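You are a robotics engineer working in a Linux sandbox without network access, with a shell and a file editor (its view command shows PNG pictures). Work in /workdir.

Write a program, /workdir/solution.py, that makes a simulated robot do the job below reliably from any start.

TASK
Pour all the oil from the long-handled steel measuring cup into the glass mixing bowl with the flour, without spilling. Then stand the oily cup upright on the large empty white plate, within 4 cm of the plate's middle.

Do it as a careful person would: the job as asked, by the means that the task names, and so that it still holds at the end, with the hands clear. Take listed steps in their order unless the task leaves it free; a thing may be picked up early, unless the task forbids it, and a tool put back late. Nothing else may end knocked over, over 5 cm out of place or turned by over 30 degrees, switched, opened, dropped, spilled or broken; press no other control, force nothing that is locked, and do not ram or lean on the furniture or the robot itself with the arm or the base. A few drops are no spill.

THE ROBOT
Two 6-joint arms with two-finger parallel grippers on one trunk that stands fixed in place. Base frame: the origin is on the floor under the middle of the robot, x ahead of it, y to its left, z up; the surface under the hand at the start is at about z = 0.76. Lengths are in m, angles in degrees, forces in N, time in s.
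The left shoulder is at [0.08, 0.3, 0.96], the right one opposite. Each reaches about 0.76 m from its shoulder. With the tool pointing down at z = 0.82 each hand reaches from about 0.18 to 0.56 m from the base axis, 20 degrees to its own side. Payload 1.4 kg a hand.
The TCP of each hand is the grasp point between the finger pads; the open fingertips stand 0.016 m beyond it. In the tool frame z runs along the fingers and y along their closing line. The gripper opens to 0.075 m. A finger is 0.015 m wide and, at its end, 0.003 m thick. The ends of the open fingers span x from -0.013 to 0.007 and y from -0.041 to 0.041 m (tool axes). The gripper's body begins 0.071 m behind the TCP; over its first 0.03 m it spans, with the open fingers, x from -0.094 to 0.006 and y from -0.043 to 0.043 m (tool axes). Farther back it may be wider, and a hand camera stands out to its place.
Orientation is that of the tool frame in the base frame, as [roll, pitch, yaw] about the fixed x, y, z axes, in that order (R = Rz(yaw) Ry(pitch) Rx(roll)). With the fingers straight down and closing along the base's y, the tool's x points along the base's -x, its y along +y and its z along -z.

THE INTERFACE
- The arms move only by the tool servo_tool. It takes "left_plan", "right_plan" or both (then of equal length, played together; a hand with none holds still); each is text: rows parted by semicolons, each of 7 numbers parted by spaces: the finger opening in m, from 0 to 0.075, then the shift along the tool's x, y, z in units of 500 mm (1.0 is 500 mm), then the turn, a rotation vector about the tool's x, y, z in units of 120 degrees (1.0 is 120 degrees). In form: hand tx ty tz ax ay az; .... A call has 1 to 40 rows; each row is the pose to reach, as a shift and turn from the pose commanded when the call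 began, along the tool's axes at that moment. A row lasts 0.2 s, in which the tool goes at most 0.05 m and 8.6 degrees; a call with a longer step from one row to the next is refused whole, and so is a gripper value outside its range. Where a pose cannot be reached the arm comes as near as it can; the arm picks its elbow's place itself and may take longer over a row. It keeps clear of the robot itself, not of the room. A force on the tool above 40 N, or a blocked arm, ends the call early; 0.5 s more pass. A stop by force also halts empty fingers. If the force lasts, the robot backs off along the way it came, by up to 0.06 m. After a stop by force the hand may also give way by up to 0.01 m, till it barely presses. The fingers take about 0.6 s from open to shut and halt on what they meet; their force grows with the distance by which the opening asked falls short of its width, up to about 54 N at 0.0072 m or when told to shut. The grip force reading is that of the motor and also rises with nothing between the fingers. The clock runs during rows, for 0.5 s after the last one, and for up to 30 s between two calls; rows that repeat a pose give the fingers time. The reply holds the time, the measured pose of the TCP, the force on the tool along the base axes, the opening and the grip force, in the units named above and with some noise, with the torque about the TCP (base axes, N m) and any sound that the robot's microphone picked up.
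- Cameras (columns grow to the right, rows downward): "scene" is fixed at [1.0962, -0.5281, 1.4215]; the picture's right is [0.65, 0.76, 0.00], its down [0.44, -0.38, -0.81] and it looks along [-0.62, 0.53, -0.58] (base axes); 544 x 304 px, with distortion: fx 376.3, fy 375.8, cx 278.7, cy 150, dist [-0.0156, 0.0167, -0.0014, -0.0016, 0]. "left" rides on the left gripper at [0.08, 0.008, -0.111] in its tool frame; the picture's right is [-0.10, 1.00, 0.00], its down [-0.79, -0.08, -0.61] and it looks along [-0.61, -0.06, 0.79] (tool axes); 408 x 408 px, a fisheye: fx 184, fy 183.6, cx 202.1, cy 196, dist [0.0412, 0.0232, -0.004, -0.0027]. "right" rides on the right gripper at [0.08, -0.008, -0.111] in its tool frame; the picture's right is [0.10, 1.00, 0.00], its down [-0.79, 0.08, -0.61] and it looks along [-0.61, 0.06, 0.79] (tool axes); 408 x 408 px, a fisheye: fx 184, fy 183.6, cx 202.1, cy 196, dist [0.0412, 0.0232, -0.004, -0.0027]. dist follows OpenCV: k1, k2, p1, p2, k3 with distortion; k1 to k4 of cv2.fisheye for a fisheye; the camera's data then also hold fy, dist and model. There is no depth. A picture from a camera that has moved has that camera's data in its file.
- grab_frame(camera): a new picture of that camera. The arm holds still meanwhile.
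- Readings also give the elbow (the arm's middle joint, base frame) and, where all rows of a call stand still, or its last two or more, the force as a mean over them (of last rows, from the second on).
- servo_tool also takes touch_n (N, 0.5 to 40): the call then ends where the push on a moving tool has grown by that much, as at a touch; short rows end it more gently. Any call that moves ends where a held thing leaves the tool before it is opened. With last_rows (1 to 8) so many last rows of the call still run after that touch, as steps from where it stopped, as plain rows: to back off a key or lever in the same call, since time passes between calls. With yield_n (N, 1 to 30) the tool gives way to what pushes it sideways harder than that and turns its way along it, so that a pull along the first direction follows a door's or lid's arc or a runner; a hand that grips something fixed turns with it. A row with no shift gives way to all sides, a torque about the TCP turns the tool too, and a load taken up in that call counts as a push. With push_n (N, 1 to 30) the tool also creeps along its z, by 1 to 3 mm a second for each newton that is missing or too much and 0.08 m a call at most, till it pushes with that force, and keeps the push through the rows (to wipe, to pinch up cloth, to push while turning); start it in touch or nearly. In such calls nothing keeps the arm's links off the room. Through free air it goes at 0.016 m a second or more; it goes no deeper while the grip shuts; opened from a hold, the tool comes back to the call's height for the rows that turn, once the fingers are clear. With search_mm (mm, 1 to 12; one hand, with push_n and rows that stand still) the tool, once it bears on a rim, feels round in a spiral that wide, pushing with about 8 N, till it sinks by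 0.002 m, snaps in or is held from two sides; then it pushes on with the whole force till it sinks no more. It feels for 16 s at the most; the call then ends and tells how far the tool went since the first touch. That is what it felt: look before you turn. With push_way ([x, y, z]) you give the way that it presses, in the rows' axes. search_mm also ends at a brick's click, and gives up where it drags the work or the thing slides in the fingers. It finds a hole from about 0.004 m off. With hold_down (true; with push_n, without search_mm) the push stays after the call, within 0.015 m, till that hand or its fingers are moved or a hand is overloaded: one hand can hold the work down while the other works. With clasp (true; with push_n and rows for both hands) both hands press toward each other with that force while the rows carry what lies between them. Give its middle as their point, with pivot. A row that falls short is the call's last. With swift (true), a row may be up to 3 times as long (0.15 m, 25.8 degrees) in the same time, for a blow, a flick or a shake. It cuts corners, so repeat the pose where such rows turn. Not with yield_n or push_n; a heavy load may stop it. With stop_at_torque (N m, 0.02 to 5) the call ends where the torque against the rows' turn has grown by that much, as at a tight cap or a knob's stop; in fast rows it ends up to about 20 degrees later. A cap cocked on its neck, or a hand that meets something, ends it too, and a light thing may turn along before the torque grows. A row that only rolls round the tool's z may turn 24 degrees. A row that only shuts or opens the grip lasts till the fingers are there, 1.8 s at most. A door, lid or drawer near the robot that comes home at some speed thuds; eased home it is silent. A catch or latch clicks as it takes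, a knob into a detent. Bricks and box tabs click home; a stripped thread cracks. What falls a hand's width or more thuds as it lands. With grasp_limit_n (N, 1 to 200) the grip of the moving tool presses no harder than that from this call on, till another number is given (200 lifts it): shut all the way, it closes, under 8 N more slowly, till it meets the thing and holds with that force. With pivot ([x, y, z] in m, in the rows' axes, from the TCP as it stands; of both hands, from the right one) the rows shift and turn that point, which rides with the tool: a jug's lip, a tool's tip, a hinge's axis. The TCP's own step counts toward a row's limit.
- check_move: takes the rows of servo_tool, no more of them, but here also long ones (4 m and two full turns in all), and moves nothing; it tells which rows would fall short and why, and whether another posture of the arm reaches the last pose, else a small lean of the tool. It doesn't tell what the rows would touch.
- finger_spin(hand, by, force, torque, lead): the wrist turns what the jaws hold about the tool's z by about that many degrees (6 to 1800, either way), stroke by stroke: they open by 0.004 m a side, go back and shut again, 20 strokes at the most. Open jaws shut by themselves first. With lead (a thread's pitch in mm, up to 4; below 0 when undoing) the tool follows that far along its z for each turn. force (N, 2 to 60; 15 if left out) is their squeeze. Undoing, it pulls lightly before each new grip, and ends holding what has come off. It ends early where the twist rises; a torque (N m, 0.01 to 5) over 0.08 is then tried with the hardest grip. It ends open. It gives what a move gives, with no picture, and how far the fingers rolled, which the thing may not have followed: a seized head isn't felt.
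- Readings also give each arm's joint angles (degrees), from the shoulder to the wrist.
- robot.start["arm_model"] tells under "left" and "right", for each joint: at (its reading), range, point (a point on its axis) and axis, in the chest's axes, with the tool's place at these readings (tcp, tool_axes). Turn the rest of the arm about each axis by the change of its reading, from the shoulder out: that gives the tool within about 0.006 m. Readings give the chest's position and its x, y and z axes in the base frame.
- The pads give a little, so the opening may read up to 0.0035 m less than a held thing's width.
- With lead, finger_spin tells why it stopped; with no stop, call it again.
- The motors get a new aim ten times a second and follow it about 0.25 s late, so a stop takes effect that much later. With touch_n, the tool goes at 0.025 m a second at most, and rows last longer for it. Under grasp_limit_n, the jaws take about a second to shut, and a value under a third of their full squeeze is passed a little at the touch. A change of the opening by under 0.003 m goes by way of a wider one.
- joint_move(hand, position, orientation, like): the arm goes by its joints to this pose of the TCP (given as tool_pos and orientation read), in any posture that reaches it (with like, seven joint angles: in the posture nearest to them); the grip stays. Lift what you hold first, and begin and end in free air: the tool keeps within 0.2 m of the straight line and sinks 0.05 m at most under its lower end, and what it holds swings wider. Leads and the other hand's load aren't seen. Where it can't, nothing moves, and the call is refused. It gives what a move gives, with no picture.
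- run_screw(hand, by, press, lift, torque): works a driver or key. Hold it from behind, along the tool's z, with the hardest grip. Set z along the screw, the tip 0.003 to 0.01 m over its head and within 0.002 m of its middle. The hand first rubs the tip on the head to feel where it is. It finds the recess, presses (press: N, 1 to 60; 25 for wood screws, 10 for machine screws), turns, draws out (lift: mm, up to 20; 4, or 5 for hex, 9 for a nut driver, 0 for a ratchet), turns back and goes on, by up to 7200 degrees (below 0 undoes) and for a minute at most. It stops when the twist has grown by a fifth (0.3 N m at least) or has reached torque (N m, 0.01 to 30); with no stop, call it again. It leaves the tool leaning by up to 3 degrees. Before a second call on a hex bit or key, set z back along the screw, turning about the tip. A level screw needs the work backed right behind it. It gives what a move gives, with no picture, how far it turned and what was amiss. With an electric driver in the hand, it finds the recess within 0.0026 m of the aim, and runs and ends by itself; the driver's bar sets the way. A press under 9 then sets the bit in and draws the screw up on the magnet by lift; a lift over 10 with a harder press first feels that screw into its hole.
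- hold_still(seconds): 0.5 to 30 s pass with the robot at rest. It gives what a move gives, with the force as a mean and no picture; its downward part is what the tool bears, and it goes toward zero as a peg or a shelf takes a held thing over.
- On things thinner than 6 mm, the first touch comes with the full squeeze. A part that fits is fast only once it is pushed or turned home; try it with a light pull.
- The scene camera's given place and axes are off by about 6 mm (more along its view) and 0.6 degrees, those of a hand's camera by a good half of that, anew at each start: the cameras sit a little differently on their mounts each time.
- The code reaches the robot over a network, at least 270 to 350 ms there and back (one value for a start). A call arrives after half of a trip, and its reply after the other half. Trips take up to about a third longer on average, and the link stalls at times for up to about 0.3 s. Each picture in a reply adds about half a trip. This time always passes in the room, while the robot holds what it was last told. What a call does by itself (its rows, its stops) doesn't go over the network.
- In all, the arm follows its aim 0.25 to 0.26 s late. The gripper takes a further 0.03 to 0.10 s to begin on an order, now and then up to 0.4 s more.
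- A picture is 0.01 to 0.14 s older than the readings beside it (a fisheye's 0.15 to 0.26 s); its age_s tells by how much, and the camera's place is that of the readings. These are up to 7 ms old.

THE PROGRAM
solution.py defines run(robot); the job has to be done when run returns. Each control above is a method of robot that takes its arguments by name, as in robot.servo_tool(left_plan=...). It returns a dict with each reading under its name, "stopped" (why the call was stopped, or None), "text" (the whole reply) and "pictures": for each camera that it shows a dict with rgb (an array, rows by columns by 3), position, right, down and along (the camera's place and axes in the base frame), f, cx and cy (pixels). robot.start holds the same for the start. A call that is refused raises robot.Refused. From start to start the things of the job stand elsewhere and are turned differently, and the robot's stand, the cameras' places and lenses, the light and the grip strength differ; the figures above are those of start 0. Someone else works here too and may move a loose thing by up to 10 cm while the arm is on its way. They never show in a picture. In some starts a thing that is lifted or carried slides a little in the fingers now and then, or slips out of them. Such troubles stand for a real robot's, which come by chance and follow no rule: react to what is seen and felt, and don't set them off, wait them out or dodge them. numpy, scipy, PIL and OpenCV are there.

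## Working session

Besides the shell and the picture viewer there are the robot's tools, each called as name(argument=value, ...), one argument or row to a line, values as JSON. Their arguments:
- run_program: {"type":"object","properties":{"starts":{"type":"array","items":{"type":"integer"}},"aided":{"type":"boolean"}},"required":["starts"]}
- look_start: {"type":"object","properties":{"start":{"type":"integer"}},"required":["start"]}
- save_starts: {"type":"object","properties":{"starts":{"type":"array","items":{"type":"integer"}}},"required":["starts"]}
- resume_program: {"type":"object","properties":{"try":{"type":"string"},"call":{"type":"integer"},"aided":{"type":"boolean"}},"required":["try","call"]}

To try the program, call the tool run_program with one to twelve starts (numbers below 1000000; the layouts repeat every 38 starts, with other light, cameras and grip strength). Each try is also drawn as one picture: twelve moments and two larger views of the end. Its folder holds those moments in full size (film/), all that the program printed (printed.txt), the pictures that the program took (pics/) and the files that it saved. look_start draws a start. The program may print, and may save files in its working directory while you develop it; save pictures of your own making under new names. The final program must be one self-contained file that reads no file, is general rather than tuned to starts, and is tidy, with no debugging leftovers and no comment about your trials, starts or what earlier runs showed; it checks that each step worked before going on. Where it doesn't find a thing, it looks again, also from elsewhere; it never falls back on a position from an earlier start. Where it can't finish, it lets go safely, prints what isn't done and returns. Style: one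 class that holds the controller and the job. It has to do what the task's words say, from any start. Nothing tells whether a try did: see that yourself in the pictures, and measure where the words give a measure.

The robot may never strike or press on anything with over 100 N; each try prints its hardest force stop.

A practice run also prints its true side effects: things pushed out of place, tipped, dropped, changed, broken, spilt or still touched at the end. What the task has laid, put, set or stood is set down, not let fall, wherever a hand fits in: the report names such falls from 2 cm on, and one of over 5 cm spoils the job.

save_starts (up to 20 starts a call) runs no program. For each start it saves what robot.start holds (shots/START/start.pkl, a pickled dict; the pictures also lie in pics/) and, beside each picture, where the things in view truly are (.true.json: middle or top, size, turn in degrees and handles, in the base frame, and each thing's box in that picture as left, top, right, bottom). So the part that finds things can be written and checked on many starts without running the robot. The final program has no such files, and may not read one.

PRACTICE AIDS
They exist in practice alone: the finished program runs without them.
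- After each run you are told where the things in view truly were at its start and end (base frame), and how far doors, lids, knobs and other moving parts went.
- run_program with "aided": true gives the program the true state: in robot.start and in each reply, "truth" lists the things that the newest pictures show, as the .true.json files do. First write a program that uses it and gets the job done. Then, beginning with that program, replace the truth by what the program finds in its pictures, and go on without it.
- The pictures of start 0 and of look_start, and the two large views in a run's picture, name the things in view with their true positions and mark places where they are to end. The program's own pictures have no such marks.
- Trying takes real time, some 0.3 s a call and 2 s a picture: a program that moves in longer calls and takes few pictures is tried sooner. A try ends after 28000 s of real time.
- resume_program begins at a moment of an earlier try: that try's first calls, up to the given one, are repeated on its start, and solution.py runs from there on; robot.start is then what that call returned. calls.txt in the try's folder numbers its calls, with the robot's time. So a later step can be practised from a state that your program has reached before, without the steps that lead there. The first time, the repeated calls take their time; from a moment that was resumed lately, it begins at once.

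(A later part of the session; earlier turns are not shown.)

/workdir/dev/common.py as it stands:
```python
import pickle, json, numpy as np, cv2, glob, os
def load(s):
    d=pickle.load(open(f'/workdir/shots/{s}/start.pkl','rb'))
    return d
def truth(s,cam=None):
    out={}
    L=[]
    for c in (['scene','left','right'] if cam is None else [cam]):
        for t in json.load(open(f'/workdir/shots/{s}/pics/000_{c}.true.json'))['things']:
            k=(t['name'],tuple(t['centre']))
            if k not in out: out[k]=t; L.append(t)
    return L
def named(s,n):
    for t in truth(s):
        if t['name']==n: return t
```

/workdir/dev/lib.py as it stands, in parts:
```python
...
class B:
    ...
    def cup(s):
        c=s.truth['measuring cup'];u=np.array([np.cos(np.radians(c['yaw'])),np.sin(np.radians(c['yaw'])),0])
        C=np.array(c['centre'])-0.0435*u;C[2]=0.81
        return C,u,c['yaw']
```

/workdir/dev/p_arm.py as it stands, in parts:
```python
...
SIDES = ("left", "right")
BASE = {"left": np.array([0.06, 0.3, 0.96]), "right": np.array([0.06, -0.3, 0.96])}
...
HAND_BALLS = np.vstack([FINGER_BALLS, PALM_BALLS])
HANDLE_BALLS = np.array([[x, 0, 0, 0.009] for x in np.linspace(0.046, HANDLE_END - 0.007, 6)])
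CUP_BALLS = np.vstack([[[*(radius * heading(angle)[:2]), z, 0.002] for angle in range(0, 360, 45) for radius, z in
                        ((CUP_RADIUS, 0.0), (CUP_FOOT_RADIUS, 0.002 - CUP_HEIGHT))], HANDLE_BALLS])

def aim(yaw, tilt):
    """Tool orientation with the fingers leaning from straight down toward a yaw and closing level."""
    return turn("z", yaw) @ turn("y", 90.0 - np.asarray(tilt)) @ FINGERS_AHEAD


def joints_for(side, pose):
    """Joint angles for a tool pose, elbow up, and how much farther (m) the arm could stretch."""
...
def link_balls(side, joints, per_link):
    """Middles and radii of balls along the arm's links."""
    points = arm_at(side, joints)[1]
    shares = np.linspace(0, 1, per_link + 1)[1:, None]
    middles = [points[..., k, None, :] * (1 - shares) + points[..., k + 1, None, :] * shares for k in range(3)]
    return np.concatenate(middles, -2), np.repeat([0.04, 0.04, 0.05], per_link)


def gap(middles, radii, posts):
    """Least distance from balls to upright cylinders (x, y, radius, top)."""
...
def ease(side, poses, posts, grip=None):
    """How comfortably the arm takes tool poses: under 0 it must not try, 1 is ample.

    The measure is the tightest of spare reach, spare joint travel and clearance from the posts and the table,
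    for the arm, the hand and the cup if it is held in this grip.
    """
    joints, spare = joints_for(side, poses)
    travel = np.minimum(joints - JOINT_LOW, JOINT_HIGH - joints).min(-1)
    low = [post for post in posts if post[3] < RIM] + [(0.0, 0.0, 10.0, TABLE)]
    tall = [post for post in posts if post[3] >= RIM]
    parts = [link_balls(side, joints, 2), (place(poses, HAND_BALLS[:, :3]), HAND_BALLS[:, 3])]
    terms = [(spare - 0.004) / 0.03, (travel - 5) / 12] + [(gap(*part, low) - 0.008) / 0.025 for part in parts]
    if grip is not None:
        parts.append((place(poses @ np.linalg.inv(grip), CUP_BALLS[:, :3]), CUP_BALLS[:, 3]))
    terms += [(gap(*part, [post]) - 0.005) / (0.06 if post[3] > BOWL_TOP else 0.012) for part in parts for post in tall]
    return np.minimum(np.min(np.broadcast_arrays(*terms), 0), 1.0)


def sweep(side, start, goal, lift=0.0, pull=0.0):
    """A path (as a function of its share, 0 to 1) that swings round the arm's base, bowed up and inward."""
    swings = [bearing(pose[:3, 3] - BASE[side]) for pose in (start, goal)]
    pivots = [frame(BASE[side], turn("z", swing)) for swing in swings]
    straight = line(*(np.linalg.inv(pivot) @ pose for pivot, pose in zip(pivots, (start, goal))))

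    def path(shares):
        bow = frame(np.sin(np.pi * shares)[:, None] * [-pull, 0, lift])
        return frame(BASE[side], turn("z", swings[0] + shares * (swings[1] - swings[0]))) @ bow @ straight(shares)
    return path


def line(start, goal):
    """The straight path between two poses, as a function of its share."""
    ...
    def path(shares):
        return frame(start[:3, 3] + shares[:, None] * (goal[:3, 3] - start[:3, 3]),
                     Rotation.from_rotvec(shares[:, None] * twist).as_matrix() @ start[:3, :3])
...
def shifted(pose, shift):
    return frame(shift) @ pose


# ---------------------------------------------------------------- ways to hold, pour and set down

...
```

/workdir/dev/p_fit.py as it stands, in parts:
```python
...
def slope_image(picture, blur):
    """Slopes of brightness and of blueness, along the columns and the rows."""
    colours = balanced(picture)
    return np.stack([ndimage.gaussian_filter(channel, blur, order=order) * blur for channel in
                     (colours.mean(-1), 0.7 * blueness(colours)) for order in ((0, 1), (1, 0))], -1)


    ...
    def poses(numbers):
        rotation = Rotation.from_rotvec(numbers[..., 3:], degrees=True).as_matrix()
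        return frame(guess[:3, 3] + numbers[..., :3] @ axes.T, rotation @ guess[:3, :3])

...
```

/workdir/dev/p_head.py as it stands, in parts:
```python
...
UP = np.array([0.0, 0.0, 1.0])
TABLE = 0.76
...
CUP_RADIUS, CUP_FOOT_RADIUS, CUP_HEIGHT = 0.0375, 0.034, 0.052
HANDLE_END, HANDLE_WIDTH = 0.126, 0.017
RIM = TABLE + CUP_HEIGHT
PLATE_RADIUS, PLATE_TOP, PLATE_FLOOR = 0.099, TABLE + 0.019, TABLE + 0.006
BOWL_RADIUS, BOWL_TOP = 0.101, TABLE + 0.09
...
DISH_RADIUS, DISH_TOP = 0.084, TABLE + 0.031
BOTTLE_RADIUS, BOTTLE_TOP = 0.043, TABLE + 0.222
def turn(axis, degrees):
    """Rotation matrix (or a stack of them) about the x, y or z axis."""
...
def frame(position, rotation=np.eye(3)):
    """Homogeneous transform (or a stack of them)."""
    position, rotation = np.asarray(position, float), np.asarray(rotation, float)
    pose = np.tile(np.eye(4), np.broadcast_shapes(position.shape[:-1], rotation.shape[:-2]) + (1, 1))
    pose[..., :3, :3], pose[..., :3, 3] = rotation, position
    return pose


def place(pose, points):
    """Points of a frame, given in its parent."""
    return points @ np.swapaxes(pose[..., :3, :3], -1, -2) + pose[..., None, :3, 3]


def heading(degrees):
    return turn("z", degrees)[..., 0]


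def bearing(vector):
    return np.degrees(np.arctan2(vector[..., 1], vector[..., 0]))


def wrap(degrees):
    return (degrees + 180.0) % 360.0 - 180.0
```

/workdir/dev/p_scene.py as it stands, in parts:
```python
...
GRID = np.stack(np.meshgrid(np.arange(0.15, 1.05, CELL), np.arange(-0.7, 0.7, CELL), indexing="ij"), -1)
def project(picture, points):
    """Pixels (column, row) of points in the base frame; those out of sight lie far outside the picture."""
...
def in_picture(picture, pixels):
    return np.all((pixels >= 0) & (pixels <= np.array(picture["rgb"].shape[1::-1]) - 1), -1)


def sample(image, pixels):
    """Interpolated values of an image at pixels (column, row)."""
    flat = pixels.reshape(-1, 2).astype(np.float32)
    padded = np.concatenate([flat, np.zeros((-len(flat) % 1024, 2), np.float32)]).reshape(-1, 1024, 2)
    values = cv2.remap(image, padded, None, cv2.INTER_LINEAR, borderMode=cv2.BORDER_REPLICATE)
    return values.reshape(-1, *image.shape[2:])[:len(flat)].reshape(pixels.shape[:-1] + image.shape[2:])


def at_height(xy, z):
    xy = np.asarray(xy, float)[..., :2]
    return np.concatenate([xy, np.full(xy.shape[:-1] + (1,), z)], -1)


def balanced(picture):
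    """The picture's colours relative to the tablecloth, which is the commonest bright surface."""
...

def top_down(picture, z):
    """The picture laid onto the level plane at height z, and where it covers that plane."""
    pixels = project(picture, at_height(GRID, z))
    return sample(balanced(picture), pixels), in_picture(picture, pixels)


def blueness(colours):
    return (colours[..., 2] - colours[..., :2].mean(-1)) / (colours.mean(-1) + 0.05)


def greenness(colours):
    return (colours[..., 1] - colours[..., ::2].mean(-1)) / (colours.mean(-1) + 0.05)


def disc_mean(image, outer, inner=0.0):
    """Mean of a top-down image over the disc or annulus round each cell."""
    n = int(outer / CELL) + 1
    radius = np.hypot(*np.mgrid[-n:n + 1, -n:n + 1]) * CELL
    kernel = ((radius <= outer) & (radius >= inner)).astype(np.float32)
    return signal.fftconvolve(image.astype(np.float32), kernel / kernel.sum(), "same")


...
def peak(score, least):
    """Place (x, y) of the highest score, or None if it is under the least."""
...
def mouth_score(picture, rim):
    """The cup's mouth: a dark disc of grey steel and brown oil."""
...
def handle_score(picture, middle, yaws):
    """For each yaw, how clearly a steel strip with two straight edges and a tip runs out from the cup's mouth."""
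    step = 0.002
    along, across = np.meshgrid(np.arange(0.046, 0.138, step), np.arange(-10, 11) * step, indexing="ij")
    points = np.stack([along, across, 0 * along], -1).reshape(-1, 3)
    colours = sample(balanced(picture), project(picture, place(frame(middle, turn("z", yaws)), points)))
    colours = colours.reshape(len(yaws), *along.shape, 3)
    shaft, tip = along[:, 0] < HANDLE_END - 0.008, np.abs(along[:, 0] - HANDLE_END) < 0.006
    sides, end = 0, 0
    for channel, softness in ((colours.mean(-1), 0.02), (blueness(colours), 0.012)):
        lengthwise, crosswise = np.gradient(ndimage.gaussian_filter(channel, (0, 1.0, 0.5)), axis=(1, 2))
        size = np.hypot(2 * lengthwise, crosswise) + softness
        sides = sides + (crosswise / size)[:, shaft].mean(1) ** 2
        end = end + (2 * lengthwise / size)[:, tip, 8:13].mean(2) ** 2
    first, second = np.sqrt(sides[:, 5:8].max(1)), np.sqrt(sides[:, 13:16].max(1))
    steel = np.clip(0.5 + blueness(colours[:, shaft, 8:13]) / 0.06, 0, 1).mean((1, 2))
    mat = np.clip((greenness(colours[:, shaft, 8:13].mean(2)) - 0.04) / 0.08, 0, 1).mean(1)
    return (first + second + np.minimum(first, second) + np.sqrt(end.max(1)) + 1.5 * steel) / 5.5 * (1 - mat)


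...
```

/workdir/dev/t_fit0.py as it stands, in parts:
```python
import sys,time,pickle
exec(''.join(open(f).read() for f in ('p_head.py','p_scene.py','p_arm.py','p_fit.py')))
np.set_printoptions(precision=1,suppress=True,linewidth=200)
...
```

```bash
cd /workdir/dev; python3 - <<'EOF'
s=open('p_arm.py').read()
i=s.index('# ---------------------------------------------------------------- ways to hold')
open('p_arm.py','w').write(s[:i])
s=open('p_scene.py').read()
old=s[s.index('def top_down'):s.index('def blueness')]
new='''def covered(picture, balls):
    """Mask of the pixels that these balls (x, y, z, radius) hide."""
    mask = np.zeros(picture["rgb"].shape[:2], np.uint8)
    distances = np.linalg.norm(balls[:, :3] - picture["position"], axis=1)
    for pixel, radius, distance in zip(project(picture, balls[:, :3]), balls[:, 3], distances):
        if distance > 0.1:
            cv2.circle(mask, tuple(int(value) for value in pixel), int(picture["f"] * radius / distance), 1, -1)
    return mask


def top_down(picture, z):
    """The picture's colours laid onto the level plane at height z, and where it has a free view of that plane."""
    pixels = project(picture, at_height(GRID, z))
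    return sample(picture["colours"], pixels), in_picture(picture, pixels) & (sample(picture["hidden"], pixels) == 0)


'''
s=s.replace(old,new).replace('colours = sample(balanced(picture), project','colours = sample(picture["colours"], project')
s=s.rstrip('\n')+'''


def clutter(picture, cup_balls):
    """For each cell, the share of a cup-sized patch round it that is not bare cloth, the cup itself aside."""
    colours, seen = top_down(dict(picture, hidden=picture["hidden"] | covered(picture, cup_balls)), TABLE)
    smooth = ndimage.gaussian_filter(colours, (1, 1, 0))
    cloth = (np.abs(greenness(smooth)) < 0.06) & (np.abs(blueness(smooth)) < 0.15) & (smooth.mean(-1) > 0.4)
    return disc_mean(seen & ~cloth, CUP_RADIUS + 0.01)


'''
open('p_scene.py','w').write(s)
s=open('p_fit.py').read()
s=s.replace('colours = balanced(picture)','colours = picture["colours"]')
open('p_fit.py','w').write(s)
EOF
cat > p_plan.py <<'EOF'
# ---------------------------------------------------------------- ways to hold, pour and set down

TILTS = np.arange(26.0, 59.0, 4.0)
RIM_TILTS = (34.0, 42.0, 50.0, 56.0, 61.0)
POUR_HEIGHT, POUR_ROLL = BOWL_TOP + 0.08, 108.0
SIGHT_LIFT, SHIFT_LIFT = 0.1, 0.04
PAST_MIDDLE = 0.021


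def handle_grip(tilt):
    """Tool pose in the cup's frame that pinches the handle by its edges, coming from its end."""
    return frame([0.082, 0.0, -0.008], aim(180.0, tilt))


def rim_grip(yaw, tilt, hand):
    """Tool pose in the cup's frame that pinches its wall, to the tool's left (hand 1) or right (-1) of its middle."""
    return frame((CUP_RADIUS - 0.003) * heading(yaw + 90.0 * hand) + 0.005 * heading(yaw) - 0.009 * UP, aim(yaw, tilt))


def by_handle(grip):
    return np.linalg.norm(grip[:2, 3]) > CUP_RADIUS + 0.015


def standing(xy, yaw, rim=RIM):
    """Pose of the upright cup."""
    return frame(at_height(xy, rim), turn("z", yaw))


def pick_ease(side, tool, posts, lift):
    """Ease of coming down to a tool pose and of lifting from it."""
    return np.minimum(ease(side, tool, posts), ease(side, shifted(tool, lift * UP), posts))


def pouring(bowl, ways, shares):
    """Cup poses along a pour, which rolls it about its handle with the lip over the bowl.

    A way is (yaw, side of the roll, swing while it rolls, nose-up pitch at first, offset along, offset across).
    """
    yaw, side, swing, pitch, along, across = np.moveaxis(np.asarray(ways)[..., None, :], -1, 0)
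    offset = along[..., None] * heading(yaw) + (across + 0.012 * side)[..., None] * heading(yaw + 90)
    return frame(at_height(bowl, POUR_HEIGHT) + offset, turn("z", yaw + swing * (shares - 0.5))
                 @ turn("y", pitch * (1 - shares)) @ turn("x", side * POUR_ROLL * shares))


def best_pour(side, grip, bowl, posts):
    """(ease, way) of the best way to pour."""
    homeward = bearing(BASE[side][:2] - bowl)
    ways = np.array(list(itertools.product(homeward + np.arange(-30, 31, 10), (-1, 1), (-20, 0, 20), (0, 10),
                                           (-0.015, 0.0, 0.015, 0.03), (-0.018, 0.0, 0.018))))
    values = ease(side, pouring(bowl, ways, np.linspace(0, 1, 4)) @ grip, posts, grip).min(1)
    best = np.argmax(np.minimum(values, 0.8) - np.sum((ways[:, 2:] / [100, 50, 0.05, 0.05]) ** 2, 1))
    return values[best], ways[best]


def best_stand(side, grip, plate, posts):
    """(ease, cup pose) of the best way to stand the cup on the plate, with cup and handle astride its middle."""
    aside = np.arange(-60, 61, 10)
    yaws = bearing(BASE[side][:2] - plate) + aside
    cups = standing(plate - PAST_MIDDLE * heading(yaws)[:, :2], yaws, PLATE_FLOOR + CUP_HEIGHT)
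    values = pick_ease(side, cups @ grip, posts, 0.07)
    best = np.argmax(values - np.abs(aside) / 600)
    return values[best], cups[best]


def handle_ease(side, cups, posts, afterwards):
    """For cup poses and each tilt, the ease of taking the handle and of what is to follow in that grip."""
    return np.minimum(pick_ease(side, cups[..., None, :, :] @ handle_grip(TILTS), posts, SIGHT_LIFT), afterwards)


def shift_grips(side, cup, posts):
    """(ease, grip) for the ways in which this hand can take the cup just to move it."""
    outward = bearing(cup[:3, 3] - BASE[side]) - bearing(cup[:3, 0])
    grips = list(handle_grip(TILTS[::2]))
    for aside, tilt, hand in itertools.product(range(-70, 71, 10), RIM_TILTS, (-1, 1)):
        grip = rim_grip(outward + aside, tilt, hand)
        apart = np.linalg.norm(place(grip, HAND_BALLS[:, :3])[:, None] - HANDLE_BALLS[:, :3], axis=-1)
        if (apart - HAND_BALLS[:, 3:] - HANDLE_BALLS[:, 3]).min() > 0.012:
            grips.append(grip)
    values = pick_ease(side, cup @ np.array(grips), posts, SIGHT_LIFT)
    return [(value, grip) for value, grip in zip(values, grips) if value >= 0]


def best_shift(side, grips, targets, worth, posts):
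    """(score, grip, target) of the best way to set the cup down at one of the targets, given what each is worth."""
    best = (-np.inf, None, None)
    for taking, grip in grips:
        moving = np.minimum(taking, pick_ease(side, targets @ grip, posts, SHIFT_LIFT + 0.015))
        scores = np.where(moving < 0, -np.inf, worth + np.minimum(moving, 0.5) + 0.5 * by_handle(grip))
        if scores.max() > best[0]:
            best = (scores.max(), grip, targets[np.argmax(scores)])
    return best


EOF
cat > t_plan.py <<'EOF'
import time,sys
exec(''.join(open(f).read() for f in ('p_head.py','p_scene.py','p_arm.py','p_plan.py')))
from common import *
np.set_printoptions(precision=2,suppress=True,linewidth=200)
for s in [int(a) for a in sys.argv[1:]] or range(38):
    t0=time.time()
    c=named(s,'measuring cup'); C=np.array(c['centre'])-.0435*heading(c['yaw']); cup=standing(C,c['yaw'])
    g=lambda n:np.array(named(s,n)['centre'][:2]) if named(s,n) else np.array([.9,.07])
    bowl,plate=g('glass mixing bowl'),g('side plate')
    posts=[(*bowl,BOWL_RADIUS,BOWL_TOP),(*plate,PLATE_RADIUS,PLATE_TOP),(*g('plate'),DISH_RADIUS,DISH_TOP),(*g('oil bottle'),BOTTLE_RADIUS,BOTTLE_TOP)]
    aft={};out=f'{s}'
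    for h in SIDES:
        po=[best_pour(h,handle_grip(t),bowl,posts) for t in TILTS]; st=[best_stand(h,handle_grip(t),plate,posts) for t in TILTS]
        aft[h]=np.minimum([p[0] for p in po],[p[0] for p in st]); v=handle_ease(h,cup,posts,aft[h]); k=np.argmax(aft[h]) if v.max()<0 else v.argmax()
        if aft[h].max()>0: out+=f' | {h} v {v.max():.2f} tilt {TILTS[k]:.0f} pour {po[k][0]:.2f} {po[k][1]*[1,1,1,1,100,100]} st {st[k][0]:.2f} all {np.array([p[0] for p in po[4:]])}'
    p=load(s)['pictures']['scene']; p=dict(p,colours=balanced(p),hidden=np.zeros(p['rgb'].shape[:2],np.uint8))
    cl=clutter(p,np.c_[place(cup,np.vstack([[0,0,-.026],HANDLE_BALLS[:,:3]])),[.05]+[.015]*6])
    for it in range(3):
        if max(handle_ease(h,cup,posts,aft[h]).max() for h in SIDES)>0.1: break
        spots=GRID[::10,::10]; ok=(cl[::10,::10]<.1)&(np.linalg.norm(spots-cup[:2,3],axis=-1)<.13); spots=spots[ok]
        spots=spots[gap(at_height(spots,TABLE)[:,None],np.array([CUP_RADIUS+.02]),posts)>0]; yaws=np.arange(-180,180,10.)
        T=standing(spots[:,None],yaws).reshape(-1,4,4)
        worth=np.minimum(np.max([handle_ease(h,T,posts,aft[h]).max(-1) for h in SIDES],0),.6)-1.5*np.linalg.norm(T[:,:2,3]-cup[:2,3],axis=1)-np.abs(wrap(bearing(T[:,:3,0])-bearing(cup[:3,0])))/600
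        b=max([(*best_shift(h,shift_grips(h,cup,posts),T,worth,posts),h) for h in SIDES],key=lambda b:b[0])
        if b[1] is None: out+=' NO SHIFT'; break
        tool=cup@b[1]
        out+=f'\n     {len(spots)} shift {b[3]} {by_handle(b[1])} {b[0]:.2f} az {bearing(tool[:3,2]):.0f} tilt {np.degrees(np.arccos(-tool[2,2])):.0f} by {(b[2][:2,3]-cup[:2,3])*100} yaw {bearing(cup[:3,0]):.0f}->{bearing(b[2][:3,0]):.0f} take {pick_ease(b[3],tool,posts,.05):.2f} put {pick_ease(b[3],b[2]@b[1],posts,.05):.2f}'; cup=b[2]
        out+=f' then {max(handle_ease(h,cup,posts,aft[h]).max() for h in SIDES):.2f}'
    print(out,f'{time.time()-t0:.1f}s',flush=True)
EOF
(python3 t_plan.py 0 1 2 3 5 6 8 10 11 12 13 > ../out/p1.txt &  python3 t_plan.py 18 23 25 28 31 32 33 34 35 36 37 > ../out/p2.txt; wait); cat ../out/p1.txt ../out/p2.txt
```

```text
0 | left v -10.54 tilt 58 pour 0.81 [105.92  -1.   -20.    10.     3.     1.8 ] st 0.49 all [-0.35  0.25  0.24  0.27  0.81]
     48 shift left False -4.29 az -13 tilt 61 by [-11.12   2.7 ] yaw 16->60 take 0.02 put 0.02 then -4.06
     29 shift left False 0.72 az -65 tilt 50 by [ 0.  -2.5] yaw 60->120 take 0.88 put 0.54 then 0.36 4.9s
1 | left v 0.47 tilt 54 pour 0.48 [141.51  -1.   -20.     0.     0.     0.  ] st 0.47 all [0.37 0.58 0.62 0.48 0.64] | right v 0.46 tilt 54 pour 0.83 [-180.87   -1.    -20.     10.      1.5     1.8 ] st 0.46 all [0.38 0.58 0.6  0.83 0.85] 1.6s
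2 | left v 0.47 tilt 54 pour 0.71 [105.98  -1.   -20.    10.     1.5    0.  ] st 0.47 all [0.24 0.4  0.59 0.71 0.83] 1.6s
3 | left v 0.47 tilt 54 pour 0.71 [105.98  -1.   -20.    10.     1.5    0.  ] st 0.47 all [0.24 0.4  0.59 0.71 0.83] 1.8s
5 | left v -8.24 tilt 58 pour 0.55 [112.3  -1.  -20.   10.    1.5   0. ] st 0.49 all [-0.4   0.1   0.09  0.62  0.55] NO SHIFT 2.9s
6 | left v 0.36 tilt 58 pour 0.81 [105.92  -1.   -20.    10.     3.     1.8 ] st 0.49 all [-0.35  0.25  0.24  0.27  0.81] 1.7s
8 | left v 0.47 tilt 54 pour 0.76 [109.77  -1.   -20.    10.     1.5   -1.8 ] st 0.47 all [0.14 0.32 0.43 0.76 0.87] 1.8s
10 | left v 0.47 tilt 54 pour 0.62 [112.3  -1.  -20.   10.    3.    0. ] st 0.47 all [-0.4   0.1   0.09  0.62  0.55] 1.7s
11 | left v -6.66 tilt 58 pour 0.83 [105.98  -1.   -20.    10.     1.5    0.  ] st 0.49 all [0.24 0.4  0.59 0.71 0.83]
     52 shift left False 0.81 az -75 tilt 56 by [-3.72  2.47] yaw 43->100 take 0.52 put 0.52 then 0.47 3.9s
12 | left v -5.92 tilt 58 pour 0.83 [105.98  -1.   -20.    10.     1.5    0.  ] st 0.49 all [0.24 0.4  0.59 0.71 0.83]
     49 shift left False 0.78 az -27 tilt 42 by [-4.59  4.33] yaw 34->90 take 0.54 put 0.57 then 0.47 5.0s
13 | left v 0.47 tilt 54 pour 0.71 [105.98  -1.   -20.    10.     1.5    0.  ] st 0.47 all [0.24 0.4  0.59 0.71 0.83] 1.6s
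18 | left v -9.25 tilt 58 pour 0.87 [109.77  -1.   -20.    10.     1.5   -1.8 ] st 0.49 all [0.14 0.32 0.43 0.76 0.87]
     62 shift left False -4.78 az -26 tilt 61 by [-11.07  -0.88] yaw 44->60 take 0.02 put 0.02 then -4.61
     32 shift left False 0.78 az -59 tilt 42 by [ 0.  -2.5] yaw 60->110 take 0.56 put 0.75 then 0.40 5.5s
23 | left v -8.03 tilt 58 pour 0.83 [105.98  -1.   -20.    10.     1.5    0.  ] st 0.49 all [0.24 0.4  0.59 0.71 0.83]
     64 shift left False 0.51 az -52 tilt 56 by [-11.37   4.82] yaw 44->100 take 0.52 put 0.52 then 0.44 4.0s
25 | left v 0.47 tilt 54 pour 0.62 [112.3  -1.  -20.   10.    3.    0. ] st 0.47 all [-0.4   0.1   0.09  0.62  0.55] 1.6s
28 | left v -8.06 tilt 58 pour 0.87 [109.77  -1.   -20.    10.     1.5   -1.8 ] st 0.49 all [0.14 0.32 0.43 0.76 0.87]
     34 shift left False 0.20 az -65 tilt 61 by [-8.38  9.43] yaw 46->100 take 0.02 put 0.02 then 0.47 2.6s
31 | left v 0.36 tilt 58 pour 0.81 [105.92  -1.   -20.    10.     3.     1.8 ] st 0.49 all [-0.35  0.25  0.24  0.27  0.81] 1.7s
32 | left v -7.59 tilt 58 pour 0.83 [105.98  -1.   -20.    10.     1.5    0.  ] st 0.49 all [0.24 0.4  0.59 0.71 0.83]
     40 shift left False 0.69 az -58 tilt 56 by [-9.43  8.32] yaw 37->90 take 0.52 put 0.50 then 0.47 3.1s
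33 | left v -8.31 tilt 58 pour 0.55 [112.3  -1.  -20.   10.    1.5   0. ] st 0.49 all [-0.4   0.1   0.09  0.62  0.55]
     36 shift right False 0.43 az -19 tilt 42 by [-8.15  8.17] yaw 33->120 take 0.68 put 0.66 then 0.28 3.4s
34 | left v -9.19 tilt 58 pour 0.81 [105.92  -1.   -20.    10.     3.     1.8 ] st 0.49 all [-0.35  0.25  0.24  0.27  0.81]
     52 shift left False 0.39 az 13 tilt 50 by [-10.45   6.73] yaw -33->-140 take 0.47 put 0.44 then 0.36 5.5s
35 | left v -7.53 tilt 58 pour 0.83 [105.98  -1.   -20.    10.     1.5    0.  ] st 0.49 all [0.24 0.4  0.59 0.71 0.83]
     51 shift left False 0.67 az -64 tilt 56 by [-10.43   4.12] yaw 37->100 take 0.52 put 0.52 then 0.45 3.9s
36 | left v 0.47 tilt 54 pour 0.71 [105.98  -1.   -20.    10.     1.5    0.  ] st 0.47 all [0.24 0.4  0.59 0.71 0.83] 1.6s
37 | left v -3.28 tilt 58 pour 0.55 [112.3  -1.  -20.   10.    1.5   0. ] st 0.49 all [-0.4   0.1   0.09  0.62  0.55]
     65 shift right True 1.37 az 35 tilt 42 by [-1.56  2.  ] yaw -145->-180 take 0.72 put 0.68 then 0.47 3.2s
```

```bash
cd /workdir/dev; python3 - <<'EOF'
s=open('p_arm.py').read()
old=s[s.index("    low = [post for post"):s.index("def sweep")]
new='''    parts = [link_balls(side, joints, 2), (place(poses, HAND_BALLS[:, :3]), HAND_BALLS[:, 3])]
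    if grip is not None:
        parts.append((place(poses @ np.linalg.inv(grip), CUP_BALLS[:, :3]), CUP_BALLS[:, 3]))
    terms = [(spare + 0.004) / 0.04, (travel - 5) / 12]
    for post in [*posts, (0.0, 0.0, 10.0, TABLE)]:
        ample = 0.06 if post[3] > BOWL_TOP else 0.02
        terms += [(gap(*part, [post]) - 0.006) / ample for part in parts]
    return np.minimum(np.min(np.broadcast_arrays(*terms), 0), 1.0)


'''
s=s.replace(old,new)
s=s.rstrip('\n')+'''


def raised(side, poses, lift):
    """Poses lifted along an arc that starts straight up and bends toward the arm's base."""
    return shifted(poses, lift * UP + 2.5 * lift ** 2 * heading(bearing(BASE[side] - poses[..., :3, 3])))


'''
open('p_arm.py','w').write(s)
s=open('p_plan.py').read()
s=s.replace("ease(side, shifted(tool, lift * UP), posts))","ease(side, raised(side, tool, lift), posts))")
s=s.replace("POUR_HEIGHT, POUR_ROLL = BOWL_TOP + 0.08, 108.0","POUR_HEIGHT, POUR_ROLL = BOWL_TOP + 0.085, 108.0")
open('p_plan.py','w').write(s)
EOF
(python3 t_plan.py 0 1 2 5 6 10 11 12 > ../out/p1.txt &  python3 t_plan.py 18 23 28 32 33 34 35 37 > ../out/p2.txt; wait); cat ../out/p1.txt ../out/p2.txt | cut -c1-130
```

```text
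0 | left v -7.31 tilt 58 pour 0.79 [105.92  -1.   -20.    10.     3.     1.8 ] st 0.72 all [-0.09 -0.08  0.25  0.26  0.79]
     48 shift left False -2.40 az -13 tilt 56 by [-11.12   2.7 ] yaw 16->60 take 0.15 put 0.51 then -2.30
     29 shift left False 0.91 az -85 tilt 42 by [0. 0.] yaw 60->140 take 0.71 put 1.00 then 0.55 8.0s
1 | left v 0.69 tilt 54 pour 0.73 [131.51  -1.   -20.     0.     1.5   -1.8 ] st 0.69 all [0.4  0.43 0.66 0.73 0.82] | right v 0.6
2 | left v 0.69 tilt 54 pour 0.69 [105.98  -1.   -20.    10.     1.5    0.  ] st 0.69 all [0.39 0.47 0.58 0.69 0.81] 2.2s
5 | left v -5.53 tilt 58 pour 0.53 [112.3  -1.  -20.   10.    1.5   0. ] st 0.72 all [-0.13 -0.11  0.32  0.35  0.53]
     62 shift right False 0.32 az 5 tilt 61 by [-11.63  -0.65] yaw 57->130 take 0.08 put 0.12 then 0.53 3.9s
6 | left v 0.55 tilt 58 pour 0.79 [105.92  -1.   -20.    10.     3.     1.8 ] st 0.72 all [-0.09 -0.08  0.25  0.26  0.79] 2.3s
10 | left v 0.53 tilt 58 pour 0.53 [112.3  -1.  -20.   10.    1.5   0. ] st 0.72 all [-0.13 -0.11  0.32  0.35  0.53] 2.3s
11 | left v -4.32 tilt 58 pour 0.81 [105.98  -1.   -20.    10.     1.5    0.  ] st 0.72 all [0.39 0.47 0.58 0.69 0.81]
     52 shift left False 0.94 az -75 tilt 50 by [-1.22  2.47] yaw 43->100 take 0.61 put 1.00 then 0.58 5.8s
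12 | left v -3.75 tilt 58 pour 0.81 [105.98  -1.   -20.    10.     1.5    0.  ] st 0.72 all [0.39 0.47 0.58 0.69 0.81]
     49 shift left False 0.97 az -97 tilt 56 by [ 0.41 -0.67] yaw 34->100 take 0.47 put 0.63 then 0.69 8.6s
18 | left v -6.31 tilt 58 pour 0.85 [109.77  -1.   -20.    10.     1.5   -1.8 ] st 0.72 all [0.14 0.31 0.41 0.74 0.85]
     62 shift left False -2.64 az -26 tilt 56 by [-11.07  -0.88] yaw 44->60 take 0.28 put 0.75 then -2.72
     32 shift left False 0.95 az -79 tilt 42 by [0. 0.] yaw 60->150 take 0.61 put 0.53 then 0.69 7.0s
23 | left v -5.37 tilt 58 pour 0.81 [105.98  -1.   -20.    10.     1.5    0.  ] st 0.72 all [0.39 0.47 0.58 0.69 0.81]
     64 shift left False 0.88 az -62 tilt 56 by [-6.37  2.32] yaw 44->100 take 0.53 put 0.65 then 0.58 5.5s
28 | left v -5.40 tilt 58 pour 0.85 [109.77  -1.   -20.    10.     1.5   -1.8 ] st 0.72 all [0.14 0.31 0.41 0.74 0.85]
     34 shift left False 0.55 az -55 tilt 56 by [-8.38  9.43] yaw 46->100 take 0.46 put 0.23 then 0.69 3.2s
32 | left v -5.03 tilt 58 pour 0.81 [105.98  -1.   -20.    10.     1.5    0.  ] st 0.72 all [0.39 0.47 0.58 0.69 0.81]
     40 shift left False 0.88 az -68 tilt 56 by [-6.93  5.82] yaw 37->90 take 0.75 put 0.63 then 0.64 4.5s
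33 | left v -5.58 tilt 58 pour 0.53 [112.3  -1.  -20.   10.    1.5   0. ] st 0.72 all [-0.13 -0.11  0.32  0.35  0.53]
     36 shift right False 0.70 az -29 tilt 42 by [-8.15  8.17] yaw 33->130 take 0.73 put 0.85 then 0.53 4.8s
34 | left v -6.28 tilt 58 pour 0.79 [105.92  -1.   -20.    10.     3.     1.8 ] st 0.72 all [-0.09 -0.08  0.25  0.26  0.79]
     52 shift left False 0.68 az 13 tilt 50 by [-10.45   6.73] yaw -33->-140 take 0.69 put 0.67 then 0.55 8.1s
35 | left v -4.99 tilt 58 pour 0.81 [105.98  -1.   -20.    10.     1.5    0.  ] st 0.72 all [0.39 0.47 0.58 0.69 0.81]
     51 shift left False 0.87 az -64 tilt 50 by [-7.93  1.62] yaw 37->90 take 0.72 put 0.75 then 0.58 4.6s
37 | left v -1.89 tilt 58 pour 0.53 [112.3  -1.  -20.   10.    1.5   0. ] st 0.72 all [-0.13 -0.11  0.32  0.35  0.53]
     65 shift right True 1.44 az 35 tilt 42 by [-1.56  2.  ] yaw -145->-180 take 1.00 put 0.87 then 0.53 4.7s
```

```bash
cd /workdir/dev; cat > p_job.py <<'EOF'
# ---------------------------------------------------------------- the job

# For each thing: how it is found, the least score that counts, and the room it takes (radius, top).
THINGS = {"plate": (plate_score, 0.45, PLATE_RADIUS, PLATE_TOP), "bowl": (flour_score, 0.55, BOWL_RADIUS, BOWL_TOP),
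          "dish": (dish_score, 0.2, DISH_RADIUS, DISH_TOP), "bottle": (cap_score, 0.35, BOTTLE_RADIUS, BOTTLE_TOP)}
PARKED = {"left": frame([0.33, 0.42, 1.08], aim(20, 20)), "right": frame([0.33, -0.42, 1.08], aim(-20, 20))}
OPEN = 0.042


class Job:
    """Moves the arms, keeps track of the things on the table and works through the task."""

    def __init__(self, robot):
        self.robot = robot
        self.reading = robot.start
        self.opening = {side: OPEN for side in SIDES}
        self.sag = {side: 0.0 for side in SIDES}            # how far each hand truly lies above its reading
        self.twist = {side: np.eye(3) for side in SIDES}    # how it is truly turned from its reading
        self.scene_shift = np.zeros(3)                      # brings the scene camera into line with the hand
        self.things = {}
        self.cup = None                                     # its pose while it stands
        self.side = self.grip = None                        # the hand that holds it, and that hand's pose on it
        self.poured = False

    # ---- moving

    def read_pose(self, side):
        angles = self.reading[f"{side}_orientation"]
        return frame(self.reading[f"{side}_tool_pos"], Rotation.from_euler("xyz", angles, degrees=True).as_matrix())

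    def pose(self, side):
        """The tool's true pose, as far as it is known."""
        return frame(self.sag[side] * UP) @ self.read_pose(side) @ frame(np.zeros(3), self.twist[side])

    def play(self, side, poses):
        """One call of the arm. Its rows count from the measured pose, so each call makes up for the lag so far."""
        read = frame(-self.sag[side] * UP) @ poses @ frame(np.zeros(3), self.twist[side].T)
        steps = np.linalg.inv(self.read_pose(side)) @ read
        rows = np.column_stack([np.full(len(steps), self.opening[side]), steps[:, :3, 3] / 0.5,
                                Rotation.from_matrix(steps[:, :3, :3]).as_rotvec(degrees=True) / 120])
        plan = "; ".join(" ".join(f"{number:.5f}" for number in row) for row in rows)
        self.reading = self.robot.servo_tool(**{f"{side}_plan": plan})
        if self.reading["stopped"]:
            raise InterruptedError(f"the {side} arm was stopped: {self.reading['stopped']}")

    def follow(self, side, path, speed, legs=1):
        """Go along a path at up to this speed (m/s), in legs that each start and end gently."""
        for first, last in itertools.pairwise(np.linspace(0, 1, legs + 1)):
            off = np.linalg.inv(path(np.array([first]))[0]) @ self.pose(side)

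            def leg(shares):
                return path(first + shares * (last - first)) @ line(off, np.eye(4))(shares)

            samples = leg(np.linspace(0, 1, 21))
            distance, degrees = apart(samples[:-1], samples[1:])
            seconds = 20 * 1.5 * max(distance.max(), degrees.max() / 200) / speed
            shares = np.linspace(0, 1, int(np.clip(np.ceil(seconds / 0.2), 2, 39)) + 1)[1:]
            self.play(side, leg(np.append(shares ** 2 * (3 - 2 * shares), 1.0)))

    def settle(self, side, goal, within=0.003, tries=4):
        """Work the soft joints up to a pose close by."""
        for _ in range(tries):
            distance, degrees = apart(self.pose(side), goal)
            if distance < within and degrees < 500 * within:
                return
            self.follow(side, line(self.pose(side), goal), 0.06)

    def go(self, side, goal, speed, within=0.003):
        self.follow(side, line(self.pose(side), goal), speed)
        self.settle(side, goal, within)

    def travel(self, side, goal, within=0.004):
        """Swing to a pose along the bow that keeps best clear of everything."""
        grip = self.grip if side == self.side else None
        start, posts = self.pose(side), self.posts()
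        bows = list(itertools.product((0, 0.02, 0.05, 0.1, 0.16), (0, 0.04, 0.09, 0.15)))
        paths = [sweep(side, start, goal, *bow) for bow in bows]
        values = np.array([ease(side, path(np.linspace(0.06, 0.94, 23)), posts, grip).min() for path in paths])
        best = np.argmax(values - np.sum(bows, 1))
        if values[best] < -0.5:
            raise RuntimeError(f"the {side} arm has no clear way")
        distance, degrees = apart(start, goal)
        speed = 0.2 if grip is None else 0.14 if self.poured else 0.1
        self.follow(side, paths[best], speed, 1 + int((distance + degrees / 400 + sum(bows[best])) / 0.3))
        self.settle(side, goal, within)

    def set_fingers(self, side, opening):
        self.opening[side] = opening
        self.play(side, np.array([self.pose(side)] * 5))

    def park(self, side):
        """Take the empty hand up and out of the cameras' way."""
        hand = self.pose(side)
        if apart(hand, PARKED[side])[0] > 0.04:
            self.travel(side, PARKED[side], 0.02)

    # ---- seeing

    def posts(self):
        posts = [(*xy, *THINGS[name][2:]) for name, xy in self.things.items()]
        return posts

    def robot_balls(self):
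        """Balls that cover both arms and the cup if it is held."""
        balls = []
        for side in SIDES:
            middles, radii = link_balls(side, joints_for(side, self.read_pose(side))[0], 8)
            balls += [np.column_stack([middles, radii + 0.01]), moved_balls(self.pose(side), HAND_BALLS)]
        if self.grip is not None:
            balls.append(moved_balls(self.pose(self.side) @ np.linalg.inv(self.grip), CUP_COVER))
        return np.vstack(balls)

    def look(self, camera):
        """A new picture, with the camera's place corrected, its colours balanced and the robot masked."""
        picture = dict(self.robot.grab_frame(camera=camera)["pictures"][camera])
        correction = frame(self.scene_shift) if camera == "scene" else self.pose(camera) @ np.linalg.inv(self.read_pose(camera))
        picture["position"] = place(correction, np.array([picture["position"]]))[0]
        for axis in ("right", "down", "along"):
            picture[axis] = correction[:3, :3] @ picture[axis]
        return dict(picture, colours=balanced(picture), hidden=covered(picture, self.robot_balls()))

    def survey(self):
        """Look over the table. Notes where the things are, and returns the names of those that it saw."""
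        self.scene = self.look("scene")
        seen = set()
        for name, (score, least, *_) in THINGS.items():
            xy = peak(score(self.scene), least)
            if xy is not None:
                self.things[name] = xy
                seen.add(name)
        return seen

    def find_cup(self, picture):
        """Pose of the cup if it is seen standing on the table or on the plate, else None."""
        rim = RIM
        xy = peak(mouth_score(picture, rim), 0.45)
        if xy is not None and "plate" in self.things and np.linalg.norm(xy - self.things["plate"]) < PLATE_RADIUS:
            rim = PLATE_FLOOR + CUP_HEIGHT
            xy = peak(mouth_score(picture, rim), 0.4)
        if xy is None:
            return None
        yaws = np.arange(-180, 180, 1.5)
        return standing(xy, yaws[np.argmax(handle_score(picture, at_height(xy, rim), yaws))], rim)

    def sight_cup(self, side, reach):
        """Fix the standing cup in the hand's camera. As it stands level at a known height, that shows the hand's error."""
        hand, known = self.pose(side), self.cup

        def doubt(poses):
            return 0.003 * ((np.linalg.norm(poses[..., :2, 2], axis=-1) / 0.05) ** 2
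                            + ((poses[..., 2, 3] - known[2, 3]) / 0.015) ** 2
                            + (wrap(bearing(poses[..., :3, 0]) - bearing(known[:3, 0])) / 5) ** 2)

        seen, match = fit_cup(self.look(side), known, reach, doubt)
        if match < 0.55:
            return False
        level = Rotation.align_vectors([UP], [seen[:3, 2]])[0].as_matrix()
        middle = hand[:3, 3] + level @ (seen[:3, 3] - hand[:3, 3])
        self.twist[side] = self.read_pose(side)[:3, :3].T @ level @ hand[:3, :3]
        self.sag[side] += known[2, 3] - middle[2]
        self.cup = standing(middle, bearing(level @ seen[:3, 0]), known[2, 3])
        shift = self.cup[:3, 3] - known[:3, 3]
        self.scene_shift += shift
        self.things = {name: xy + shift[:2] for name, xy in self.things.items()}
        return True

    # ---- planning

    def prospects(self):
        """For each hand and tilt of the handle grip, the ease of the rest of the job, or else of its next step."""
        posts, grips = self.posts(), handle_grip(TILTS)
        stand = np.array([[best_stand(side, grip, self.things["plate"], posts)[0] for grip in grips] for side in SIDES])
        if self.poured:
            return dict(zip(SIDES, stand))
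        pour = np.array([[best_pour(side, grip, self.things["bowl"], posts)[0] for grip in grips] for side in SIDES])
        both = np.minimum(pour, stand)
        return dict(zip(SIDES, both if both.max() > 0.1 else pour))

    def resting_places(self, cup, radius):
        """Poses on bare cloth round the cup's present place, and what each is worth for taking it up again."""
        posts, prospects = self.posts(), self.prospects()
        spots = GRID[::10, ::10][clutter(self.scene, moved_balls(cup, CUP_COVER))[::10, ::10] < 0.1]
        spots = spots[np.linalg.norm(spots - cup[:2, 3], axis=1) < radius]
        spots = spots[gap(at_height(spots, TABLE)[:, None], CUP_RADIUS + 0.025, posts) > 0]
        if not len(spots):
            raise RuntimeError("there is no free place to set the cup down")
        targets = standing(spots[:, None], np.arange(-180, 180, 10.0)).reshape(-1, 4, 4)
        value = np.max([handle_ease(side, targets, posts, prospects[side]).max(-1) for side in SIDES], 0)
        distance, degrees = apart(cup, targets)
        return targets, np.minimum(value, 0.6) - 1.5 * distance - degrees / 600

    def choose_grip(self):
        """(hand, grip): by the handle if the job can go on from there, else so as to move the cup to where it can."""
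        posts, prospects = self.posts(), self.prospects()
        values = np.array([handle_ease(side, self.cup, posts, prospects[side]) for side in SIDES])
        hand, tilt = np.unravel_index(np.argmax(values), values.shape)
        if values.max() > 0.1:
            return SIDES[hand], handle_grip(TILTS[tilt])
        targets, worth = self.resting_places(self.cup, 0.13)
        shifts = {side: best_shift(side, shift_grips(side, self.cup, posts), targets, worth, posts) for side in SIDES}
        side = max(SIDES, key=lambda name: shifts[name][0])
        if shifts[side][1] is None:
            raise RuntimeError("neither hand can reach the cup")
        return side, shifts[side][1]

    # ---- the steps

    def take(self, side, grip):
        """Sight the cup from above, come down on it, pinch it and lift it. Without a good hold, the hand backs off."""
        self.travel(side, raised(side, self.cup @ grip, SIGHT_LIFT), 0.01)
        if not self.sight_cup(side, 0.045):
            return
        self.go(side, raised(side, self.cup @ grip, 0.075), 0.08, 0.005)
        if not self.sight_cup(side, 0.012):
            return
        tool = self.cup @ grip
        self.go(side, raised(side, tool, 0.025), 0.06, 0.004)
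        self.go(side, tool, 0.04)
        self.set_fingers(side, 0.0)
        low, high = (0.013, 0.021) if by_handle(grip) else (0.002, 0.013)
        if low < self.reading[f"{side}_opening"] < high:
            self.side, self.grip = side, grip
            self.go(side, raised(side, tool, SHIFT_LIFT + 0.01), 0.04, 0.006)
        else:
            self.let_go(side)

    def let_go(self, side):
        """Open the fingers and take the hand up off the cup."""
        self.side = self.grip = None
        self.set_fingers(side, OPEN)
        self.go(side, raised(side, self.pose(side), SIGHT_LIFT), 0.08, 0.015)

    def lower(self, target):
        """Let the cup down in small steps until the hand no longer follows because the cup stands."""
        side, tool = self.side, target @ self.grip
        self.go(side, raised(side, tool, 0.022), 0.04, 0.004)
        shortfall = 0.0
        for _ in range(16):
            before = self.pose(side)[2, 3]
            step = frame(at_height(tool[:3, 3], before - 0.005), tool[:3, :3])
            self.follow(side, line(self.pose(side), step), 0.03)
            after = self.pose(side)[2, 3]
            shortfall = max(0.0, shortfall + 0.0035 - (before - after))
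            if shortfall > (0.004 if after < tool[2, 3] + 0.012 else 0.016) or after < tool[2, 3] - 0.015:
                break

    def set_aside(self):
        """Stand the cup on the table where a hand can go on with it."""
        side, cup = self.side, self.pose(self.side) @ np.linalg.inv(self.grip)
        targets, worth = self.resting_places(cup, 0.3 if by_handle(self.grip) else 0.14)
        target = best_shift(side, [(1.0, self.grip)], targets, worth, self.posts())[2]
        if target is None:
            raise RuntimeError("there is no place in reach to set the cup down")
        self.travel(side, raised(side, target @ self.grip, SHIFT_LIFT + 0.005), 0.006)
        self.lower(target)
        self.let_go(side)

    def pour(self):
        """Carry the cup over the bowl and, once the bowl is seen to be still there, empty it."""
        side, grip, bowl = self.side, self.grip, self.things["bowl"]
        value, way = best_pour(side, grip, bowl, self.posts())
        if value < 0:
            return self.set_aside()

        def rolling(first, last):
            return lambda shares: pouring(bowl, way, first + shares * (last - first)) @ grip

        self.travel(side, rolling(0, 1)(np.zeros(1))[0], 0.006)
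        if "bowl" not in self.survey() or np.linalg.norm(self.things["bowl"] - bowl) > 0.015:
            return
        self.follow(side, rolling(0, 0.3), 0.08, 2)
        self.settle(side, rolling(0.3, 1)(np.zeros(1))[0], 0.005)
        self.follow(side, rolling(0.3, 1), 0.05, 6)
        self.settle(side, rolling(1, 1)(np.zeros(1))[0], 0.005, 2)
        self.reading = self.robot.hold_still(seconds=4.0)
        self.follow(side, rolling(1, 0), 0.1, 6)
        self.poured = True

    def set_on_plate(self):
        """Carry the cup over the plate and, once the plate is seen to be still there, set it down."""
        side, grip, plate = self.side, self.grip, self.things["plate"]
        value, target = best_stand(side, grip, plate, self.posts())
        if value < 0:
            return self.set_aside()
        self.travel(side, raised(side, target @ grip, 0.07), 0.006)
        if "plate" not in self.survey() or np.linalg.norm(self.things["plate"] - plate) > 0.015:
            return
        self.lower(target)
        self.let_go(side)

    def on_plate(self):
        ends = place(self.cup, np.array([[0, 0, 0], [(HANDLE_END - CUP_RADIUS) / 2, 0, 0]]))
        return np.linalg.norm(ends[:, :2] - self.things["plate"], axis=1).max() < 0.035

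    def advance(self):
        """Do the next step that the state of things calls for. True once the job is seen to be done."""
        if self.grip is None:
            for side in SIDES:
                self.park(side)
            self.survey()
            self.cup = self.find_cup(self.scene)
            if self.cup is None or not {"bowl", "plate"} <= set(self.things):
                raise RuntimeError("not found")
            if self.poured and self.on_plate():
                return True
            self.take(*self.choose_grip())
            return False
        self.survey()
        if not by_handle(self.grip):
            self.set_aside()
        elif not self.poured:
            self.pour()
        else:
            self.set_on_plate()
        return False

    def run(self):
        try:
            for side in SIDES:
                hand = self.pose(side)
                self.go(side, frame(at_height(hand[:3, 3], 1.05), hand[:3, :3]), 0.2, 0.02)
            for _ in range(12):
                try:
                    if self.advance():
                        print("Done: the oil is in the bowl and the cup stands on the plate.")
                        return
                except InterruptedError as stop:
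                    print(stop)
                    self.let_go(self.side or "left")
            raise RuntimeError("too many attempts")
        except RuntimeError as trouble:
            print("Not done:", trouble)


def run(robot):
    Job(robot).run()
EOF
python3 - <<'EOF'
s=open('p_head.py').read()
s=s.rstrip('\n')+'''


def apart(first, second):
    """Distance and angle (degrees) between poses."""
    cosine = (np.sum(first[..., :3, :3] * second[..., :3, :3], (-2, -1)) - 1) / 2
    return np.linalg.norm(first[..., :3, 3] - second[..., :3, 3], axis=-1), np.degrees(np.arccos(np.clip(cosine, -1, 1)))


'''
open('p_head.py','w').write(s)
s=open('p_arm.py').read()
s=s.replace('''

def aim(''','''CUP_COVER = np.vstack([[0, 0, -CUP_HEIGHT / 2, 0.05], HANDLE_BALLS + [0, 0, 0, 0.005]])


def moved_balls(pose, balls):
    return np.column_stack([place(pose, balls[:, :3]), balls[:, 3]])


def aim(''',1)
open('p_arm.py','w').write(s)
s=open('p_plan.py').read()
s=s.replace('''        apart = np.linalg.norm(place(grip, HAND''','''        spans = np.linalg.norm(place(grip, HAND''').replace("if (apart - HAND","if (spans - HAND")
open('p_plan.py','w').write(s)
EOF
cat > p_dev.py <<'EOF'


# ================= DEV ONLY
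import pickle, traceback, time
np.set_printoptions(precision=1, suppress=True, linewidth=200)
LOG = []; STACK = []; OUT = []; EXTRA = True
def say(*a): OUT.append(' '.join(str(x) for x in a))
class Rec:
    def __init__(s, r): s.r = r; s.start = r.start; s.Refused = r.Refused; s.last = r.start; s.job = None; s.n = 0; s.truth = {}
    def __getattr__(s, name):
        def call(**kw):
            o = getattr(s.r, name)(**kw); s.n += 1
            if 'time_s' in o and 'left_tool_pos' in o: s.last = o
            for t in o.get('truth', []): s.truth[t['name']] = t
            j = s.job
            LOG.append(dict(n=s.n, call=name, kw=kw, out=o, last={k: v for k, v in s.last.items() if k not in ('pictures', 'arm_model')}, stack=list(STACK),
                            state=pickle.loads(pickle.dumps({k: v for k, v in vars(j).items() if k not in ('robot', 'reading', 'scene')}))))
            if o.get('stopped'): say('  STOP', s.n, o['text'][:400])
            return o
        return call
def true_cup(job):
    c = job.robot.truth.get('measuring cup')
    return f"TRUE {np.array(c['centre'])*1e3} yaw {c['yaw']} tilt {c['tilt']} h {np.array(c['handles'][0])*1e3}" if c else ''
def wrapm(name, after=None, before=None):
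    f = getattr(Job, name)
    def g(self, *a, **k):
        STACK.append(name)
        if before: before(self, *a)
        try: r = f(self, *a, **k)
        finally: STACK.pop()
        if after: after(self, r, *a)
        return r
    setattr(Job, name, g)
def head(self): return f"{self.robot.n:3d} t{self.reading['time_s']:.0f} {'/'.join(STACK[1:])}"
def a_play(self, r, side, poses):
    P = self.pose(side); G = poses[-1]
    say(head(self), side[0], len(poses), 'pos', P[:3, 3] * 1e3, 'err', (P - G)[:3, 3] * 1e3, Rotation.from_matrix(P[:3, :3] @ G[:3, :3].T).as_rotvec(degrees=True), 'op %.1f' % (1e3 * self.reading[side + '_opening']), 'F', self.reading[side + '_wrist_force'])
def a_survey(self, r, *a): say(head(self), 'survey', {k: (v * 1e3).round().tolist() for k, v in self.things.items()}, 'missing', set(THINGS) - set(r), true_cup(self))
def a_sight(self, r, side, *a): say(head(self), 'sight', r, 'cup', self.cup[:3, 3] * 1e3, '%.1f' % bearing(self.cup[:3, 0]), 'sag %.1f' % (1e3 * self.sag[side]), 'twist', Rotation.from_matrix(self.twist[side]).as_rotvec(degrees=True), 'shift', self.scene_shift * 1e3, true_cup(self))
def a_find(self, r, *a): say(head(self), 'find_cup', None if r is None else (r[:3, 3] * 1e3, bearing(r[:3, 0])))
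def b_take(self, side, grip): 
    t = self.cup @ grip; m = f"take {side} {'handle' if by_handle(grip) else 'rim'} az {bearing(t[:3, 2]):.0f} tilt {np.degrees(np.arccos(-t[2, 2])):.0f}"; say(head(self), m); print(m, end='; ')
def snap(self, *a):
    if EXTRA and self.side:
        STACK.append('snap'); self.robot.grab_frame(camera=self.side); self.robot.grab_frame(camera='scene'); STACK.pop()
        c = self.pose(self.side) @ np.linalg.inv(self.grip)
        say(head(self), 'snap believed', place(c, np.array([[.0435, 0, -.026]]))[0] * 1e3, '%.0f' % bearing(c[:3, 0]), 'tilt %.0f' % np.degrees(np.arccos(min(1, c[2, 2]))), true_cup(self))
_fit = fit_cup
def fit_cup(*a, **k):
    r = _fit(*a, **k); say('      match %.2f' % r[1]); return r
for n in [n for n in vars(Job) if not n.startswith('_') and n not in ('run', 'pose', 'read_pose', 'posts', 'robot_balls')]:
    wrapm(n, dict(play=a_play, survey=a_survey, sight_cup=a_sight, find_cup=a_find, travel=lambda s, r, side, *a: snap(s) if side == s.side else 0, take=snap, lower=snap, pour=snap).get(n), dict(take=b_take).get(n))
def run(robot):
    rec = Rec(robot); job = Job(rec); rec.job = job
    LOG.append(dict(n=0, call='start', out=robot.start))
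    try: job.run()
    except Exception: say(traceback.format_exc()); print(traceback.format_exc()[-600:])
    finally:
        pickle.dump(LOG, open('log.pkl', 'wb')); open('trace.txt', 'w').write('\n'.join(OUT))
EOF
cat > build.sh <<'EOF'
#!/bin/bash
# build.sh [dev]  -> /workdir/solution.py
cd /workdir/dev; cat p_head.py p_scene.py p_fit.py p_arm.py p_plan.py p_job.py > ../solution.py
[ "$1" = dev ] && cat p_dev.py >> ../solution.py
python3 -c "import ast;ast.parse(open('/workdir/solution.py').read())"; wc -l ../solution.py
EOF
chmod +x build.sh; ./build.sh dev; python3 --version; cd ..; python3 -c "import solution"
```

```text
943 ../solution.py
Python 3.13.15
```

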